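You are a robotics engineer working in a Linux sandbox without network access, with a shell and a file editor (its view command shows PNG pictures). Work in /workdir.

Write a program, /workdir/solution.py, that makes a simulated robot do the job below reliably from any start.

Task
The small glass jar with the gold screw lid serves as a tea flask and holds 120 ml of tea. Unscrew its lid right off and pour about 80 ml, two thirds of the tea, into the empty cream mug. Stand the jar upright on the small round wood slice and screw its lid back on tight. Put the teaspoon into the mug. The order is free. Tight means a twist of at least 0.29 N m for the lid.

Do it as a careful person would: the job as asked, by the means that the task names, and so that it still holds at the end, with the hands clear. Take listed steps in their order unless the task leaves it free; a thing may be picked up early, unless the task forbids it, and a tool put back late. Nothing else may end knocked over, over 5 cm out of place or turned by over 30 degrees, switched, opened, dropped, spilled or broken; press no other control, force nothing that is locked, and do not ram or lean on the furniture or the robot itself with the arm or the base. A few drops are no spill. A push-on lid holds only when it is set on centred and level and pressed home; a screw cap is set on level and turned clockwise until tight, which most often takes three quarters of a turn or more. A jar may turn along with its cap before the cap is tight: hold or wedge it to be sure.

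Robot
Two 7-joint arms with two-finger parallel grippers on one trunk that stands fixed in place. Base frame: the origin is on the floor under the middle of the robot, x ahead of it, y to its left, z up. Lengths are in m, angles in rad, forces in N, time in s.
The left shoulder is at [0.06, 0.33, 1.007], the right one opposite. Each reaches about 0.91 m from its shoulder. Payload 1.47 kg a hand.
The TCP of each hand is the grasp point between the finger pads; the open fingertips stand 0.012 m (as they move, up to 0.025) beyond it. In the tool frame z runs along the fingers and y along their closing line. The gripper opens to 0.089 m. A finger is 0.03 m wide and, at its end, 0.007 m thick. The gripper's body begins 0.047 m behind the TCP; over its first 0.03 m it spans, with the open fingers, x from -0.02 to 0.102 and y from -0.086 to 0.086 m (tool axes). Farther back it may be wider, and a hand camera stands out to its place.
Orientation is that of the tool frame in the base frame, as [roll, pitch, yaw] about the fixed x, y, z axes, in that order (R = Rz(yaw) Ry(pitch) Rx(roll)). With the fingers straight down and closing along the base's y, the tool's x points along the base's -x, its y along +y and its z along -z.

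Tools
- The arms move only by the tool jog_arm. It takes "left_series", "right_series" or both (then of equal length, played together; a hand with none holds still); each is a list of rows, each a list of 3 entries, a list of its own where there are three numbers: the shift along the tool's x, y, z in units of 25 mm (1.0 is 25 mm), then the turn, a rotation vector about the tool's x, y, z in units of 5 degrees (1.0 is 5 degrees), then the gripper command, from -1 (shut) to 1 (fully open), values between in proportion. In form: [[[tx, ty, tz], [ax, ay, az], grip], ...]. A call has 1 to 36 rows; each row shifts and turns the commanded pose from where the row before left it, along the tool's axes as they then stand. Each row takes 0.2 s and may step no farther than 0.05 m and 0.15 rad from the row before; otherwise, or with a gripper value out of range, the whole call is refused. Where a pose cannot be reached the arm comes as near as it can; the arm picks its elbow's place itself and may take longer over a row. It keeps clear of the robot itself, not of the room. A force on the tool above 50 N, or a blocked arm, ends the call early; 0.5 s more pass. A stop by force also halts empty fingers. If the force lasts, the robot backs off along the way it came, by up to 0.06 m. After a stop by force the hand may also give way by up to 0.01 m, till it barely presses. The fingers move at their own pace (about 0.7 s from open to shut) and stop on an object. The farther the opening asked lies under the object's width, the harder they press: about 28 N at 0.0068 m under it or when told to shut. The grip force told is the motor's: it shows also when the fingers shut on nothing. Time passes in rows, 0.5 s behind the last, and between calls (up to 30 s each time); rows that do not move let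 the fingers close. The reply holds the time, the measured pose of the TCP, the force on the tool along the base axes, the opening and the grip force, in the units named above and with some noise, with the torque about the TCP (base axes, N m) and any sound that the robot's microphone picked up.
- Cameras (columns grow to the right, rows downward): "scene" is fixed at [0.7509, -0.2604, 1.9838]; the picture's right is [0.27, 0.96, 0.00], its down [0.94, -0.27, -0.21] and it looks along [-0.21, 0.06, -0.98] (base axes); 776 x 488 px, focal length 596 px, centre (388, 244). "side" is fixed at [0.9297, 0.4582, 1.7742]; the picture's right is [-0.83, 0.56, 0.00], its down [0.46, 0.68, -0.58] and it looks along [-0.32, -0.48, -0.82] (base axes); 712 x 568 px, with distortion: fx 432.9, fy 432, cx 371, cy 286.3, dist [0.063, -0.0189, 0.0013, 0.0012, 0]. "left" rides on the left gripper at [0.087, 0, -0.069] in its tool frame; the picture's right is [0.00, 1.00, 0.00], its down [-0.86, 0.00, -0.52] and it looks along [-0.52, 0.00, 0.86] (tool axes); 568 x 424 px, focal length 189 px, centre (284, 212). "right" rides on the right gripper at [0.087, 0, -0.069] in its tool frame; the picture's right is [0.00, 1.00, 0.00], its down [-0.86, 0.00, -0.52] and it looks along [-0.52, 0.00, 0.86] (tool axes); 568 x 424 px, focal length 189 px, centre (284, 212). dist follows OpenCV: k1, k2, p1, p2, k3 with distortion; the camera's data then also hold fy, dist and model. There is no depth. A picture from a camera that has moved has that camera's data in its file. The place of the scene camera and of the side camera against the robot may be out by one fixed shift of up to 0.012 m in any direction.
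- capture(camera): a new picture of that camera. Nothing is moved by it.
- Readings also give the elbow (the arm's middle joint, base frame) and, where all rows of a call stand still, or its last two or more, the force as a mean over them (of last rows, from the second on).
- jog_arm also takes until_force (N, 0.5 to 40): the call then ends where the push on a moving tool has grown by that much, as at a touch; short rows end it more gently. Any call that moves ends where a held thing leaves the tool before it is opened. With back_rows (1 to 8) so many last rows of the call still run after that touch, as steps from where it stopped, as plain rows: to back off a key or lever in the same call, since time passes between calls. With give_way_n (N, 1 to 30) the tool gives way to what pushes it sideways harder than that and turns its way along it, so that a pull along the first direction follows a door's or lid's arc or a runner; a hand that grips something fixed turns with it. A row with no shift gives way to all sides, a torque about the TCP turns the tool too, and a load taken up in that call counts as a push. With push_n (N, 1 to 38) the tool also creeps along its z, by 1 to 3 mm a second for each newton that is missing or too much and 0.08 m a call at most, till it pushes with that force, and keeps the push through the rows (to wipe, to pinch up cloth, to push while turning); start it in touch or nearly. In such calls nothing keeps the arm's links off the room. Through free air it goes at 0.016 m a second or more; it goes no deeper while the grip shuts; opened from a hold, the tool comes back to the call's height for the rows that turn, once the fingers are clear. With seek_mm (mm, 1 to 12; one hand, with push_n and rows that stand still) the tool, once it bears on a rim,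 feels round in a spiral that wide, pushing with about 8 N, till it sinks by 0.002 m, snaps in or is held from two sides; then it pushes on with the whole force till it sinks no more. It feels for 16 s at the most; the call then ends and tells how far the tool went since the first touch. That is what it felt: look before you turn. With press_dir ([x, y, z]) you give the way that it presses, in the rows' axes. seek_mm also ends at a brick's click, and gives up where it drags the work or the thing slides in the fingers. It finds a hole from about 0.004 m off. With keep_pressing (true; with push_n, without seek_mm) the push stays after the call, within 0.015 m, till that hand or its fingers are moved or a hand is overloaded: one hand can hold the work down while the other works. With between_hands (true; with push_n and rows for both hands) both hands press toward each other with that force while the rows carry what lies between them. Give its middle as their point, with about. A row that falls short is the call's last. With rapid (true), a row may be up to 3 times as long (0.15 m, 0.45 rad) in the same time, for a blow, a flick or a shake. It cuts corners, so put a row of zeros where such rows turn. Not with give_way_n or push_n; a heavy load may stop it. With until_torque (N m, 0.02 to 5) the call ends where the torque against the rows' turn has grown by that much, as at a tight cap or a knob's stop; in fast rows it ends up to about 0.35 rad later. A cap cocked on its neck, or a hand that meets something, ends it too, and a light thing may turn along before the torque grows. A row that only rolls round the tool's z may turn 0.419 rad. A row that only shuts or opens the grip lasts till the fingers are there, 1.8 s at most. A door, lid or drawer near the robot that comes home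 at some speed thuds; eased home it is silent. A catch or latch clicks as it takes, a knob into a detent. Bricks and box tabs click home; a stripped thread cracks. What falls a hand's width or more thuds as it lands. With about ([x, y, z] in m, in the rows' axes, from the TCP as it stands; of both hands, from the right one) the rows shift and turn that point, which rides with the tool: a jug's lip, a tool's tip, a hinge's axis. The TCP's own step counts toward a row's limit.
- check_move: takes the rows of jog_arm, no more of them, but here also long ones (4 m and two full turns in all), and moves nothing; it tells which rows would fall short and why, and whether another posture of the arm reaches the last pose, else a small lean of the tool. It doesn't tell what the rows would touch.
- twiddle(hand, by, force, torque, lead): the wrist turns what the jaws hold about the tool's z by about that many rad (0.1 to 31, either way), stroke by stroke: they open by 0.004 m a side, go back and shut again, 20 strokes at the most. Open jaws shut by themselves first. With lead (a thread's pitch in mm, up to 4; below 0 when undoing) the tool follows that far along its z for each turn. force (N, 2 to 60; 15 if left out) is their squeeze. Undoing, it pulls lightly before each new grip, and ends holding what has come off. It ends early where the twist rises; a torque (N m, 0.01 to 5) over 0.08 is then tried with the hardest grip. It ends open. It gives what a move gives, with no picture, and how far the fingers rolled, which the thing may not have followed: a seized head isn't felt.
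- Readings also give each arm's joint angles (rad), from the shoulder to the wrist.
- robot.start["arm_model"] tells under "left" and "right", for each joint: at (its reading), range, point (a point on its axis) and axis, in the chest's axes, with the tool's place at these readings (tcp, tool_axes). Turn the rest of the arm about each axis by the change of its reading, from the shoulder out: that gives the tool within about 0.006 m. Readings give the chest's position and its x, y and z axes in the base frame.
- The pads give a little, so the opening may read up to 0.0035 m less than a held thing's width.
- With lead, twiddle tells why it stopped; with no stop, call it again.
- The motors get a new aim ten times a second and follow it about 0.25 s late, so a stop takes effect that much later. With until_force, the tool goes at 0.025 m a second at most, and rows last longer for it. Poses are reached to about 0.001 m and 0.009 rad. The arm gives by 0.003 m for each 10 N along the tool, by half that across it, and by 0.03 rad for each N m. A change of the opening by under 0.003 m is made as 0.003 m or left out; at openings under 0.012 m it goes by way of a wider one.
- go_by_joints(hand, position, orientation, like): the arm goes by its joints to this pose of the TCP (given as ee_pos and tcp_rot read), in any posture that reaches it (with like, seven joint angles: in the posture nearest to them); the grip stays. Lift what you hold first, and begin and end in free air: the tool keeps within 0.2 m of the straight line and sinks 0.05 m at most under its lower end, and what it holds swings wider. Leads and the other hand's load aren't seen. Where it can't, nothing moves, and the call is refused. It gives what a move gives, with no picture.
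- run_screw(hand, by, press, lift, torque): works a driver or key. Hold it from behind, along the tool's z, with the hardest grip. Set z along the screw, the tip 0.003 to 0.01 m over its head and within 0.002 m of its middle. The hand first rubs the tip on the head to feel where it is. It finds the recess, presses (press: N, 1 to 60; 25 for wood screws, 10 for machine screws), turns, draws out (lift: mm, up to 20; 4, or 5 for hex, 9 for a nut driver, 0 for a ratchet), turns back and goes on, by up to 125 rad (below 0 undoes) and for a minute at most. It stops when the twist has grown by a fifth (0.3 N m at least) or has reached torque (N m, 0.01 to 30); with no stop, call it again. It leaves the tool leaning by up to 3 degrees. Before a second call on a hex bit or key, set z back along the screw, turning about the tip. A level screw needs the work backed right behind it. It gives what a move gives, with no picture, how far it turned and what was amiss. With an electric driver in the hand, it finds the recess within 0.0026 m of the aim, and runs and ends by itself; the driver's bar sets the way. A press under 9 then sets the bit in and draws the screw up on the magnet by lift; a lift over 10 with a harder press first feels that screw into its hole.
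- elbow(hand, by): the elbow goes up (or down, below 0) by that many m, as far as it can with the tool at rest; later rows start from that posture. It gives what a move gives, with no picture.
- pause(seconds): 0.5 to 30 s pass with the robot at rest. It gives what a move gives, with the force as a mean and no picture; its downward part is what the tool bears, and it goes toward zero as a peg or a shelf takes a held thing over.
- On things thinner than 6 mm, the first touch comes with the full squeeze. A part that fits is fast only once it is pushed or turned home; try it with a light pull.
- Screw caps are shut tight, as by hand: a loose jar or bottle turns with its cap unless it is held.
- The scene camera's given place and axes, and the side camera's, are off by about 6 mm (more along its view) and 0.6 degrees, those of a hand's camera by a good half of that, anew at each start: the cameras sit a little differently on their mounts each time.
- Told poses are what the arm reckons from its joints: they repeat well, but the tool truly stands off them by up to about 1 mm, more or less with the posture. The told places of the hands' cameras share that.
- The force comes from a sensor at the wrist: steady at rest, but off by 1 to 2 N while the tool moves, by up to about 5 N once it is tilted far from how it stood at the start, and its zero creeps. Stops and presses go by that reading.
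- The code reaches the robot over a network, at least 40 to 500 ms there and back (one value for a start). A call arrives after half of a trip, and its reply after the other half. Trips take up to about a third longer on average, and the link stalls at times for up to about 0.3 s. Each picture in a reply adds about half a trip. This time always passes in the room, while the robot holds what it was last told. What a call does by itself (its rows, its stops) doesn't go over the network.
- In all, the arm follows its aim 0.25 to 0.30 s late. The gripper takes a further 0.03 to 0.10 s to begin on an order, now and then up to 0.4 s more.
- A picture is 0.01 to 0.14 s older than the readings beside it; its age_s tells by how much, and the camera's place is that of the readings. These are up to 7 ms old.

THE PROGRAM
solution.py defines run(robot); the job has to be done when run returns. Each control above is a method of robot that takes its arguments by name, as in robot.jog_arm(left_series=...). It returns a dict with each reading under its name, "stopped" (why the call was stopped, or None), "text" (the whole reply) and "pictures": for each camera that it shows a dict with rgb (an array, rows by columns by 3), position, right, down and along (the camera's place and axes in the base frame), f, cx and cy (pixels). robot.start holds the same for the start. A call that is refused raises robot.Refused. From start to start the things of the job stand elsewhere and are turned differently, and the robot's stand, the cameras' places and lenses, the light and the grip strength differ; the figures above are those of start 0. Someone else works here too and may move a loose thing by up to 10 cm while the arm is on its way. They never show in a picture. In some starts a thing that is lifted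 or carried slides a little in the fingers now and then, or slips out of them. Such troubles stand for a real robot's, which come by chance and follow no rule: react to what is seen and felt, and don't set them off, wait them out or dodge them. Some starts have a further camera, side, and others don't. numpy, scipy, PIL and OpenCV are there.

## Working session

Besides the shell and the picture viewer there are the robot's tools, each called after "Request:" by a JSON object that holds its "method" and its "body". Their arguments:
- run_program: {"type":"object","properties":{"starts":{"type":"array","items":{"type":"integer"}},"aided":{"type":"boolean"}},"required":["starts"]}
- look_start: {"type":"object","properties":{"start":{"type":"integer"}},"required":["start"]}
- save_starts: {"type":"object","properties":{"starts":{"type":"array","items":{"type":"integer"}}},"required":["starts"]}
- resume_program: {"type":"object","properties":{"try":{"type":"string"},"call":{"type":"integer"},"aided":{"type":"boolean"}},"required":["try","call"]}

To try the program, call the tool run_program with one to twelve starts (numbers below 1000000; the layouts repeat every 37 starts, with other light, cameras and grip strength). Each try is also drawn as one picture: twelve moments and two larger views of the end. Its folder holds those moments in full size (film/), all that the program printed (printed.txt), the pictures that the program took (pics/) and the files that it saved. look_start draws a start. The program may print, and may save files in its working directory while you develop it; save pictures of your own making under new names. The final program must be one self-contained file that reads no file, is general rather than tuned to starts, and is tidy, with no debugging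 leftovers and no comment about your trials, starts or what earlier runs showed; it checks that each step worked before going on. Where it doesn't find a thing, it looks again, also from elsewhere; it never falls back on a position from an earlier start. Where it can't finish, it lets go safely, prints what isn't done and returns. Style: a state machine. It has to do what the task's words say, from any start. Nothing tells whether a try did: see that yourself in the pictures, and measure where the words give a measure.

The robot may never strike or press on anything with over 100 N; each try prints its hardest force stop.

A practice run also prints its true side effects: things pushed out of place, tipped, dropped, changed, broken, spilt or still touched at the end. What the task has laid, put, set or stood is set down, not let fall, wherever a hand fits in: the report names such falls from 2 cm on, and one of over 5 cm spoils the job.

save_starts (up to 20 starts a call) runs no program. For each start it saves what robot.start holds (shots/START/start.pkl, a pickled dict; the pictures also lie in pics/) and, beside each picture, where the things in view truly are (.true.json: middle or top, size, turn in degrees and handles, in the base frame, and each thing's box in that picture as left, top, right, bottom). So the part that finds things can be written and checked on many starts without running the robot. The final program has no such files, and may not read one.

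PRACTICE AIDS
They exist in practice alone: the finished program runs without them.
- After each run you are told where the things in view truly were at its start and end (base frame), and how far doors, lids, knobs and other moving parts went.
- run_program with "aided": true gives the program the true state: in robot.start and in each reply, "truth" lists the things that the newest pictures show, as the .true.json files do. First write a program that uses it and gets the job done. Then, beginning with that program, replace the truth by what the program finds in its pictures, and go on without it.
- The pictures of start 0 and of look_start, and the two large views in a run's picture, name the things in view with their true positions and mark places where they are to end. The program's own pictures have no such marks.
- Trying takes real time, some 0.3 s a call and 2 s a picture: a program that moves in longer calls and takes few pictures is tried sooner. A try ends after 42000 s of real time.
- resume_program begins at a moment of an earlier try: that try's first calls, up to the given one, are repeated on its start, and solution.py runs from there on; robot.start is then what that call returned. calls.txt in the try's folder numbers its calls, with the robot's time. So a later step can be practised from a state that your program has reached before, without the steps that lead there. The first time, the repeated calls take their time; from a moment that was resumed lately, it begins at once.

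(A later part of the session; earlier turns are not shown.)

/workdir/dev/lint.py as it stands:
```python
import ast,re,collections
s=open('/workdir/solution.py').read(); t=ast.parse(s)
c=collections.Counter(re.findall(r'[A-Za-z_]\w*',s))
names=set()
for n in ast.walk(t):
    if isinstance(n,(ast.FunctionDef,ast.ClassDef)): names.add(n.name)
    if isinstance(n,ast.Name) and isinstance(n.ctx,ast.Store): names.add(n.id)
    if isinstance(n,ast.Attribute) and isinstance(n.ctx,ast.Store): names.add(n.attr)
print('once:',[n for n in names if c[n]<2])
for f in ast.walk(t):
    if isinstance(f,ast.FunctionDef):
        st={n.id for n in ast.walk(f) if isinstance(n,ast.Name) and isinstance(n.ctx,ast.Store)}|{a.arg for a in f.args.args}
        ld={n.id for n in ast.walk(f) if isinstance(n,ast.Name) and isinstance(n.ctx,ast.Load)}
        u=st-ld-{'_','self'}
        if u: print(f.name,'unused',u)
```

View /tmp/m.png

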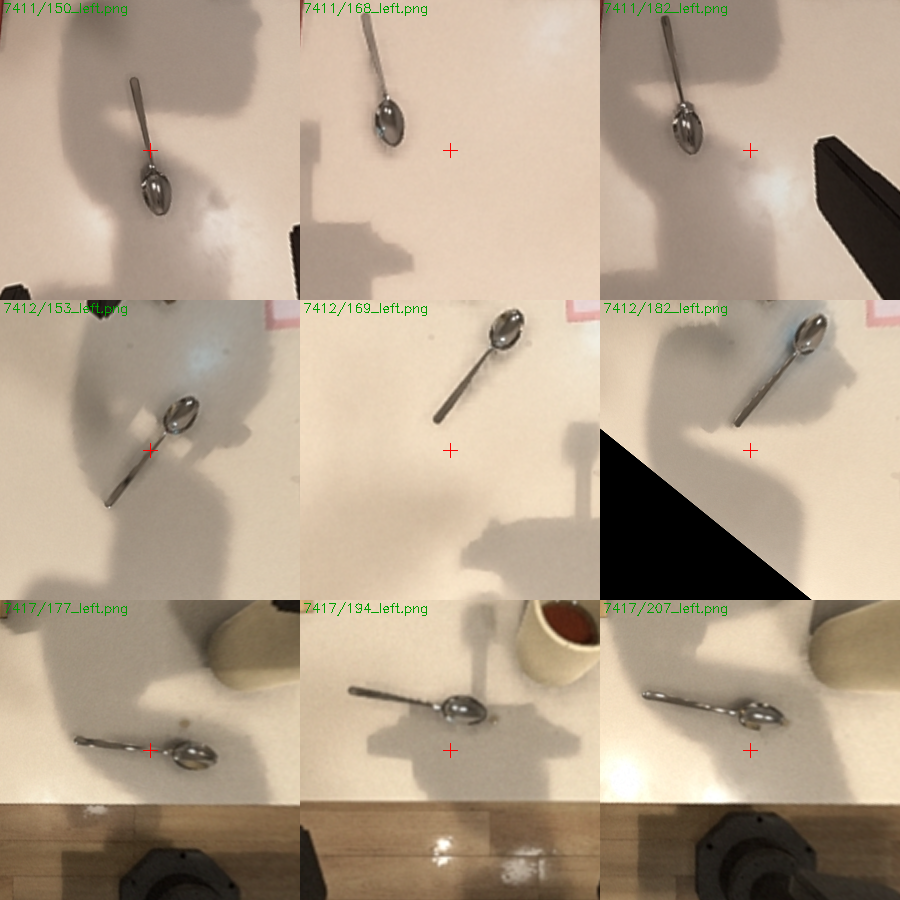

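```bash
cd /workdir && sed -n 1,24p src/f_job.py && sed -n 228,252p src/f_job.py && sed -n 564,637p src/f_job.py && grep -n "POUR\|LIP\|MUG_" src/a_head.py
```

```text
# ---------------------------------------------------------------- the job

GOALS = {"pour": "pouring two thirds of the tea into the mug", "close": "screwing the lid back on tight",
         "stand": "standing the jar on the wood slice", "spoon": "putting the teaspoon into the mug"}
TRIES = 8  # troubles after which a goal is given up
TEA, SERVING, SERVING_MARGIN = 120.0, 80.0, 6.0  # ml
TEA_LAG = 8.5  # ml more than the tilt alone keeps back are still in the jar when the stream has thinned out
STATION = np.array([0.66, 0.20, 0.93])  # the jar's foot while both hands work on it; y is toward the lid hand
OVER_STATION = 1.085  # the height at which the lid hand turns to a new roll
BODY_GRIP_HEIGHT, BODY_GRIP_LEAN, CARRYING_TILT = 0.026, 96, 25
LIFT = 0.14  # carries the jar over the mug
TRAVEL_HEIGHT = 0.96
STROKE, SHORT_STROKE = 155, 40  # degrees that the lid hand can roll either way, with and without room to pass
THREAD_RISE = 0.003  # of the lid, from tight to loose
LEAST_THREAD = 200  # degrees; a twist that rises sooner is not that of a tight lid
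SNUG_TWIST, TIGHT_TWIST, FULL_TWIST = 0.15, 0.35, 0.47  # N m
CENTRED = 0.012  # how far the jar may be off the middle of what is under it
AROUND_LID, AROUND_SPOON = 0.076, 0.022  # openings
HEADING_OFFSETS = np.array([0, 20, -20, 40, -40, 60, -60, 80, -80])
POUR_ROLLS = np.array([0, 20, -20, 32, -32, 45, -45])
LOOKOUTS = [[(0.56, 0.15), (0.56, 0.42)], [(0.70, 0.13), (0.72, 0.33), (0.66, 0.55), (0.45, 0.36)]]


class Places(dict):

    def body_grip(self, back=0.0):
        """The pour hand's grip at the station, or a pose short of it. Far back it points down, to spare the wrist."""
        rise, lean = (0.02, 68) if back > 0.1 else (0, BODY_GRIP_LEAN)
        return self.station() @ Pose(np.array([-back, 0, BODY_GRIP_HEIGHT + rise]), tool_axes(0, lean))

    def held_jar(self):
        return self.pour_arm.pose @ self.jar_in_hand

    def pour_grip(self, jar):
        return jar @ self.jar_in_hand.inverse()

    def pouring(self, tilt, back=0.0):
        """The pour hand's pose with the jar's lip over the mug, as low as the jar's side allows.

        The first trickle clings to the glass, so the lip starts beyond the mug's middle.
        Rolling the hand round to the jar's side takes it to a far mug.
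        """
        height = MUG_HEIGHT + np.interp(tilt, [25, 50, 60, 70, 80, 90], [0.11, 0.068, 0.05, 0.037, 0.028, 0.021])
        beyond = np.interp(tilt, [66, 78], [0.01, 0.001]) - back
        lip = self.places["mug"] + UP * height + beyond * toward(self.pour_heading)
        return self.pour_grip(tipped_jar(lip, self.pour_heading, tilt) @ turned(UP, self.pour_roll))

    @staticmethod
    def above(arm, pose):
    # ------------------------------------------------------------ states: the tea

    def lift_open_jar(self):
        """Bring the jar to its carrying tilt, clear over the mug."""
        jar = self.held_jar()
        lip = np.maximum(jar.points(LIP), [-1, -1, TRAVEL_HEIGHT])
        carried = tipped_jar(lip, heading_of(jar.axes[:, 1]) - 90, CARRYING_TILT)
        self.pour_arm.move(self.pour_grip(carried), step=0.02, step_angle=0.08)

    def return_to_station(self):
        if gap(self.held_jar().place, self.station().place) > 0.03:
            self.lift_open_jar()
            self.pour_arm.move(self.pour_grip(self.station(CARRYING_TILT)), step=0.02, step_angle=0.07)
        self.pour_arm.move(self.pour_grip(self.station()), step_angle=0.08)

    def approach_mug(self):
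        arm, back = self.pour_arm, 0.1 + 0.02 * self.troubles["pour"]
        self.park_lid_hand()
        self.lift_open_jar()
        for self.pour_roll, offset in itertools.product(arm.side * POUR_ROLLS, 0.75 * HEADING_OFFSETS):
            self.pour_heading = arm.heading_to(self.places["mug"]) + offset - 1.5 * self.pour_roll
            way = [self.pouring(CARRYING_TILT, back), self.pouring(42, back), self.pouring(50), self.pouring(88)]
            if (arm.posture(way[-1]) is not None
                    and arm.can_follow(way + way[::-1] + [self.pour_grip(self.station(CARRYING_TILT))])):
                arm.move(*way[:2], step=0.02, step_angle=0.07)
                self.refresh("mug", self.watch_jar())
                return self.pour
        raise Trouble("the mug is out of the pour hand's reach")

    def pour(self):
        """Tip the jar as far as leaves a third in it, then gauge the tea in the mug; pour again if it is short."""
        arm, serving = self.pour_arm, (SERVING + self.tea * SERVING / TEA) / 2
        brink = tilt_that_keeps(self.tea) - 12
        steepest = tilt_that_keeps(self.tea - serving - TEA_LAG - 3 * min(self.pours, 2))
        arm.settle(self.pouring(brink), step=0.012, step_angle=0.05)
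        self.check_still_covered("mug", self.watch_jar())
        tilts = np.r_[np.linspace(brink, steepest - 9, 5), steepest - np.array([6, 3] + [0] * 16),
                      np.arange(steepest - 8, 50, -8)]
        self.pours += 1
        arm.move(*map(self.pouring, tilts), step=0.04, step_angle=0.145)
        arm.move(self.pouring(58, 0.088), step=0.02)
        view = self.watch_jar()
        self.refresh("mug", view)
        poured = tea_in_mug(view, self.places["mug"]) or 0
        print(f"The mug holds about {poured:.0f} ml of the jar's {self.tea:.0f} ml.")
        if poured < serving - SERVING_MARGIN and self.pours < 3:
            return self.pour
        if abs(poured - serving) < 2 * SERVING_MARGIN:
            self.done.add("pour")
        else:
            self.troubles["pour"] = TRIES
        return self.decide

    # ------------------------------------------------------------ states: putting the jar down

    def take_back(self):
        """Pass the jar back to the lid hand, leaning as its next place needs."""
        arm = self.lid_arm
        plan = self.lid_grips(arm, self.places["slice"]) if "slice" in self.places else None
        self.lean = (plan or self.lid_grips(arm, self.spot_for_both()) or [0])[0]
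        self.return_to_station()
        self.release_lid(0)
        self.level_jar()
        grip = self.station_grip(self.held_jar().place)
        arm.move(grip.moved(UP * 0.025), step_angle=0.14)
        self.close_on(arm, grip, "jar")
        if not self.lid_off and "close" not in self.done:
            self.pull_at_lid()
            if self.lid_off:
                arm.load = "lid"
                raise Trouble("the lid does not bear the jar")
        self.withdraw(self.pour_arm)
        return self.decide

23:MUG_RADIUS, MUG_INNER_RADIUS, MUG_FLOOR, MUG_HEIGHT = 0.039, 0.035, 0.0065, 0.095
```

```bash
cd /workdir && grep -ril "spil\|spilt" runs/*/printed.txt 2>/dev/null | head; ls dev; ls notes* *.md 2>/dev/null; sed -n 55,82p runs/049_start7412/calls.txt; ls runs/049_start7412/film
```

```text
after.py
amount.py
base.py
brief.sh
data.py
e1.py
e2.py
e3.py
e4.py
e5.py
e6.py
e7.py
ed.py
ends.py
ev.py
evg.py
evs.py
evt.py
fit2.py
fits.py
init.py
layouts.pkl
lg.sh
lint.py
marks.py
mk.py
mock.py
nopour.py
pours.py
pv.py
sh.sh
sp.py
vis.py
wrap.py
x1.py
x2.py
x3.py
x4.py
x5.py
x6.py
x7.py
x8.py
x9.py
55 103.7 s jog_arm
56 104.0 s capture
57 108.0 s jog_arm
58 109.0 s jog_arm
59 109.3 s capture
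60 117.0 s jog_arm
61 119.0 s jog_arm
62 119.4 s capture
63 123.3 s jog_arm
64 127.2 s jog_arm
65 129.3 s jog_arm
66 130.5 s jog_arm
67 130.8 s capture
68 131.3 s capture
69 133.6 s jog_arm
70 138.0 s jog_arm
71 139.9 s jog_arm
72 140.9 s jog_arm
73 144.7 s jog_arm
74 146.1 s jog_arm
75 147.7 s jog_arm
76 149.1 s jog_arm
77 150.3 s jog_arm
78 152.1 s jog_arm
79 152.4 s capture
80 156.1 s jog_arm
81 157.9 s jog_arm
82 159.9 s jog_arm
00_0s.png
01_19s.png
02_39s.png
03_63s.png
04_88s.png
05_109s.png
06_131s.png
07_156s.png
08_194s.png
09_246s.png
10_290s.png
11_333s.png
```

```bash
cd /workdir && cmp solution.py runs/049_start7421/solution.py && cmp solution.py runs/048_start5550/solution.py && echo "identical to both runs" && python3 dev/lint.py; grep -n -i "truth\|open(\|pickle\|imwrite\|\.save(\|debug\|TODO\|trial\|earlier run" solution.py; grep -n "^import\|^from" solution.py; grep -n "print(" solution.py; sed -n 1,16p solution.py; echo; grep -h "Trouble" runs/04[89]_*/printed.txt | sort | uniq -c; grep -c "The job is done" runs/04[89]_*/printed.txt | grep -c ":1"; for d in runs/04[89]_*; do grep "mug holds" $d/printed.txt | tail -1 | awk '{print $5}'; done | sort -n | sed -n '1p;$p'; grep -h "twist of" runs/04[89]_*/printed.txt | awk '{print $(NF-2)}' | sort -n | sed -n '1p;$p'
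```

```text
identical to both runs
once: ['__matmul__', '__missing__']
148:        trials = best + grid(*[np.linspace(-1, 1, count)] * len(best)).reshape(-1, len(best)) * span
150:        values = score(trials, span[0])
151:        best = trials[np.argmax(values)]
7:import itertools
8:from collections import Counter, namedtuple
10:import cv2
11:import numpy as np
12:from scipy.spatial.transform import Rotation
1271:        print(f"The lid is on by {self.screwed:.0f} degrees, with a twist of {twist:.2f} N m.")
1362:        print(f"The mug holds about {poured:.0f} ml of the jar's {self.tea:.0f} ml.")
1627:                print(f"Trouble in {state.__name__}: {trouble}")
1631:        print(f"Not done: {'; '.join(undone)}." if undone else "The job is done.")
"""Serve tea from a screw-top jar: open it, pour, close it, stand it on the wood slice, add the spoon.

One hand (the lid hand) lifts the jar by its lid and passes it to the other (the
pour hand), which holds the glass while the lid is turned and does the pouring.
Everything is found with the two hand cameras. Job is the state machine.
"""
import itertools
from collections import Counter, namedtuple

import cv2
import numpy as np
from scipy.spatial.transform import Rotation

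HANDS = ("left", "right")
UP = np.array([0.0, 0.0, 1.0])


      1 Trouble in approach_mug: the lid has slipped out of the right hand
      2 Trouble in take_jar: the jar has slipped out of the right hand
      5 Trouble in take_spoon: the left hand has missed the spoon
24
76
85
0.47
0.55
```

```bash
cd /workdir && for d in runs/0[34]*_start{215,333,447,562,678,791,904,1018,1133,101,2866,3723}; do [ -f $d/printed.txt ] && ! grep -q "The job is done" $d/printed.txt && { echo "== $d"; cut -c1-160 $d/printed.txt | tail -12; }; done 2>/dev/null; echo; grep -l "Not done" runs/04*/printed.txt runs/03[5-9]*/printed.txt
```

```text
== runs/036_start2866
The mug holds about 81 ml of the jar's 120 ml.
Trouble in tighten: the right hand fell short
Trouble in tighten: the right hand fell short
Trouble in tighten: the right hand fell short
Trouble in tighten: the right hand fell short
Trouble in tighten: the right hand fell short
Trouble in tighten: the right hand fell short
Trouble in tighten: the right hand fell short
Trouble in tighten: the right hand fell short
Trouble in pass_jar_on: the jar has moved
Not done: screwing the lid back on tight; standing the jar on the wood slice.
== runs/038_start2866
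== runs/039_start2866
== runs/040_start2866
== runs/041_start2866
== runs/042_start2866
== runs/043_start2866
== runs/044_start2866
== runs/045_start3723
The mug holds about 81 ml of the jar's 121 ml.
The lid is on by 266 degrees, with a twist of 0.53 N m.
Trouble in put_spoon_in: the spoon is not to be seen in the mug
Trouble in take_spoon: the spoon has not been found
Trouble in take_spoon: the spoon has not been found
Trouble in take_spoon: the spoon has not been found
Trouble in take_spoon: the spoon has not been found
Trouble in take_spoon: the spoon has not been found
Trouble in take_spoon: the spoon has not been found
Trouble in take_spoon: the spoon has not been found
Not done: putting the teaspoon into the mug.
== runs/046_start3723
[0.5985, 0.4832, 0.7822] 0.0029
0.0029
0.0029

runs/045_start3723/printed.txt
runs/036_start2866/printed.txt
```

```bash
cd /workdir && for d in runs/0[23]*; do n=$(basename $d); r=${n%%_*}; if [ $((10#$r)) -ge 25 ] && [ $((10#$r)) -le 37 ]; then if ! grep -q "The job is done" $d/printed.txt 2>/dev/null; then echo "== $n: $(grep -h 'Trouble\|Not done\|Error' $d/printed.txt | uniq | tail -3 | cut -c1-140 | tr '\n' '|')"; fi; fi; done | tail -30; for s in 101 215 333 447 562 678 791 904 1018 1133; do ls -d runs/*_start$s | tr '\n' ' '; done
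```

```text
== 026_start95: 
== 026_start97: 
== 026_start98: 
== 027_start215: Trouble in take_spoon: the spoon has slipped out of the left hand|Trouble in put_spoon_in: the spoon is not to be seen in the mug|Not done: pouring two thirds of the tea into the mug; standing the jar on the wood slice.|
== 028_start1: 
== 028_start13: 
== 028_start19: 
== 028_start30: 
== 028_start4: 
== 028_start7: 
== 029_start1: 
== 029_start13: 
== 029_start19: 
== 029_start4: 
== 030_start13: 
== 030_start19: 
== 030_start25: 
== 030_start3: 
== 030_start5: 
== 031_start13: 
== 031_start19: 
== 031_start25: 
== 031_start3: 
== 032_start25: AttributeError: 'NoneType' object has no attribute 'tolist'|
== 033_start25: 
== 034_start13: 
== 034_start19: 
== 034_start25: 
== 034_start3: 
== 036_start2866: Trouble in tighten: the right hand fell short|Trouble in pass_jar_on: the jar has moved|Not done: screwing the lid back on tight; standing the jar on the wood slice.|
runs/027_start101 runs/027_start215 runs/027_start333 runs/027_start447 runs/027_start562 runs/027_start678 runs/027_start791 runs/027_start904 runs/027_start1018 runs/027_start1133 
```

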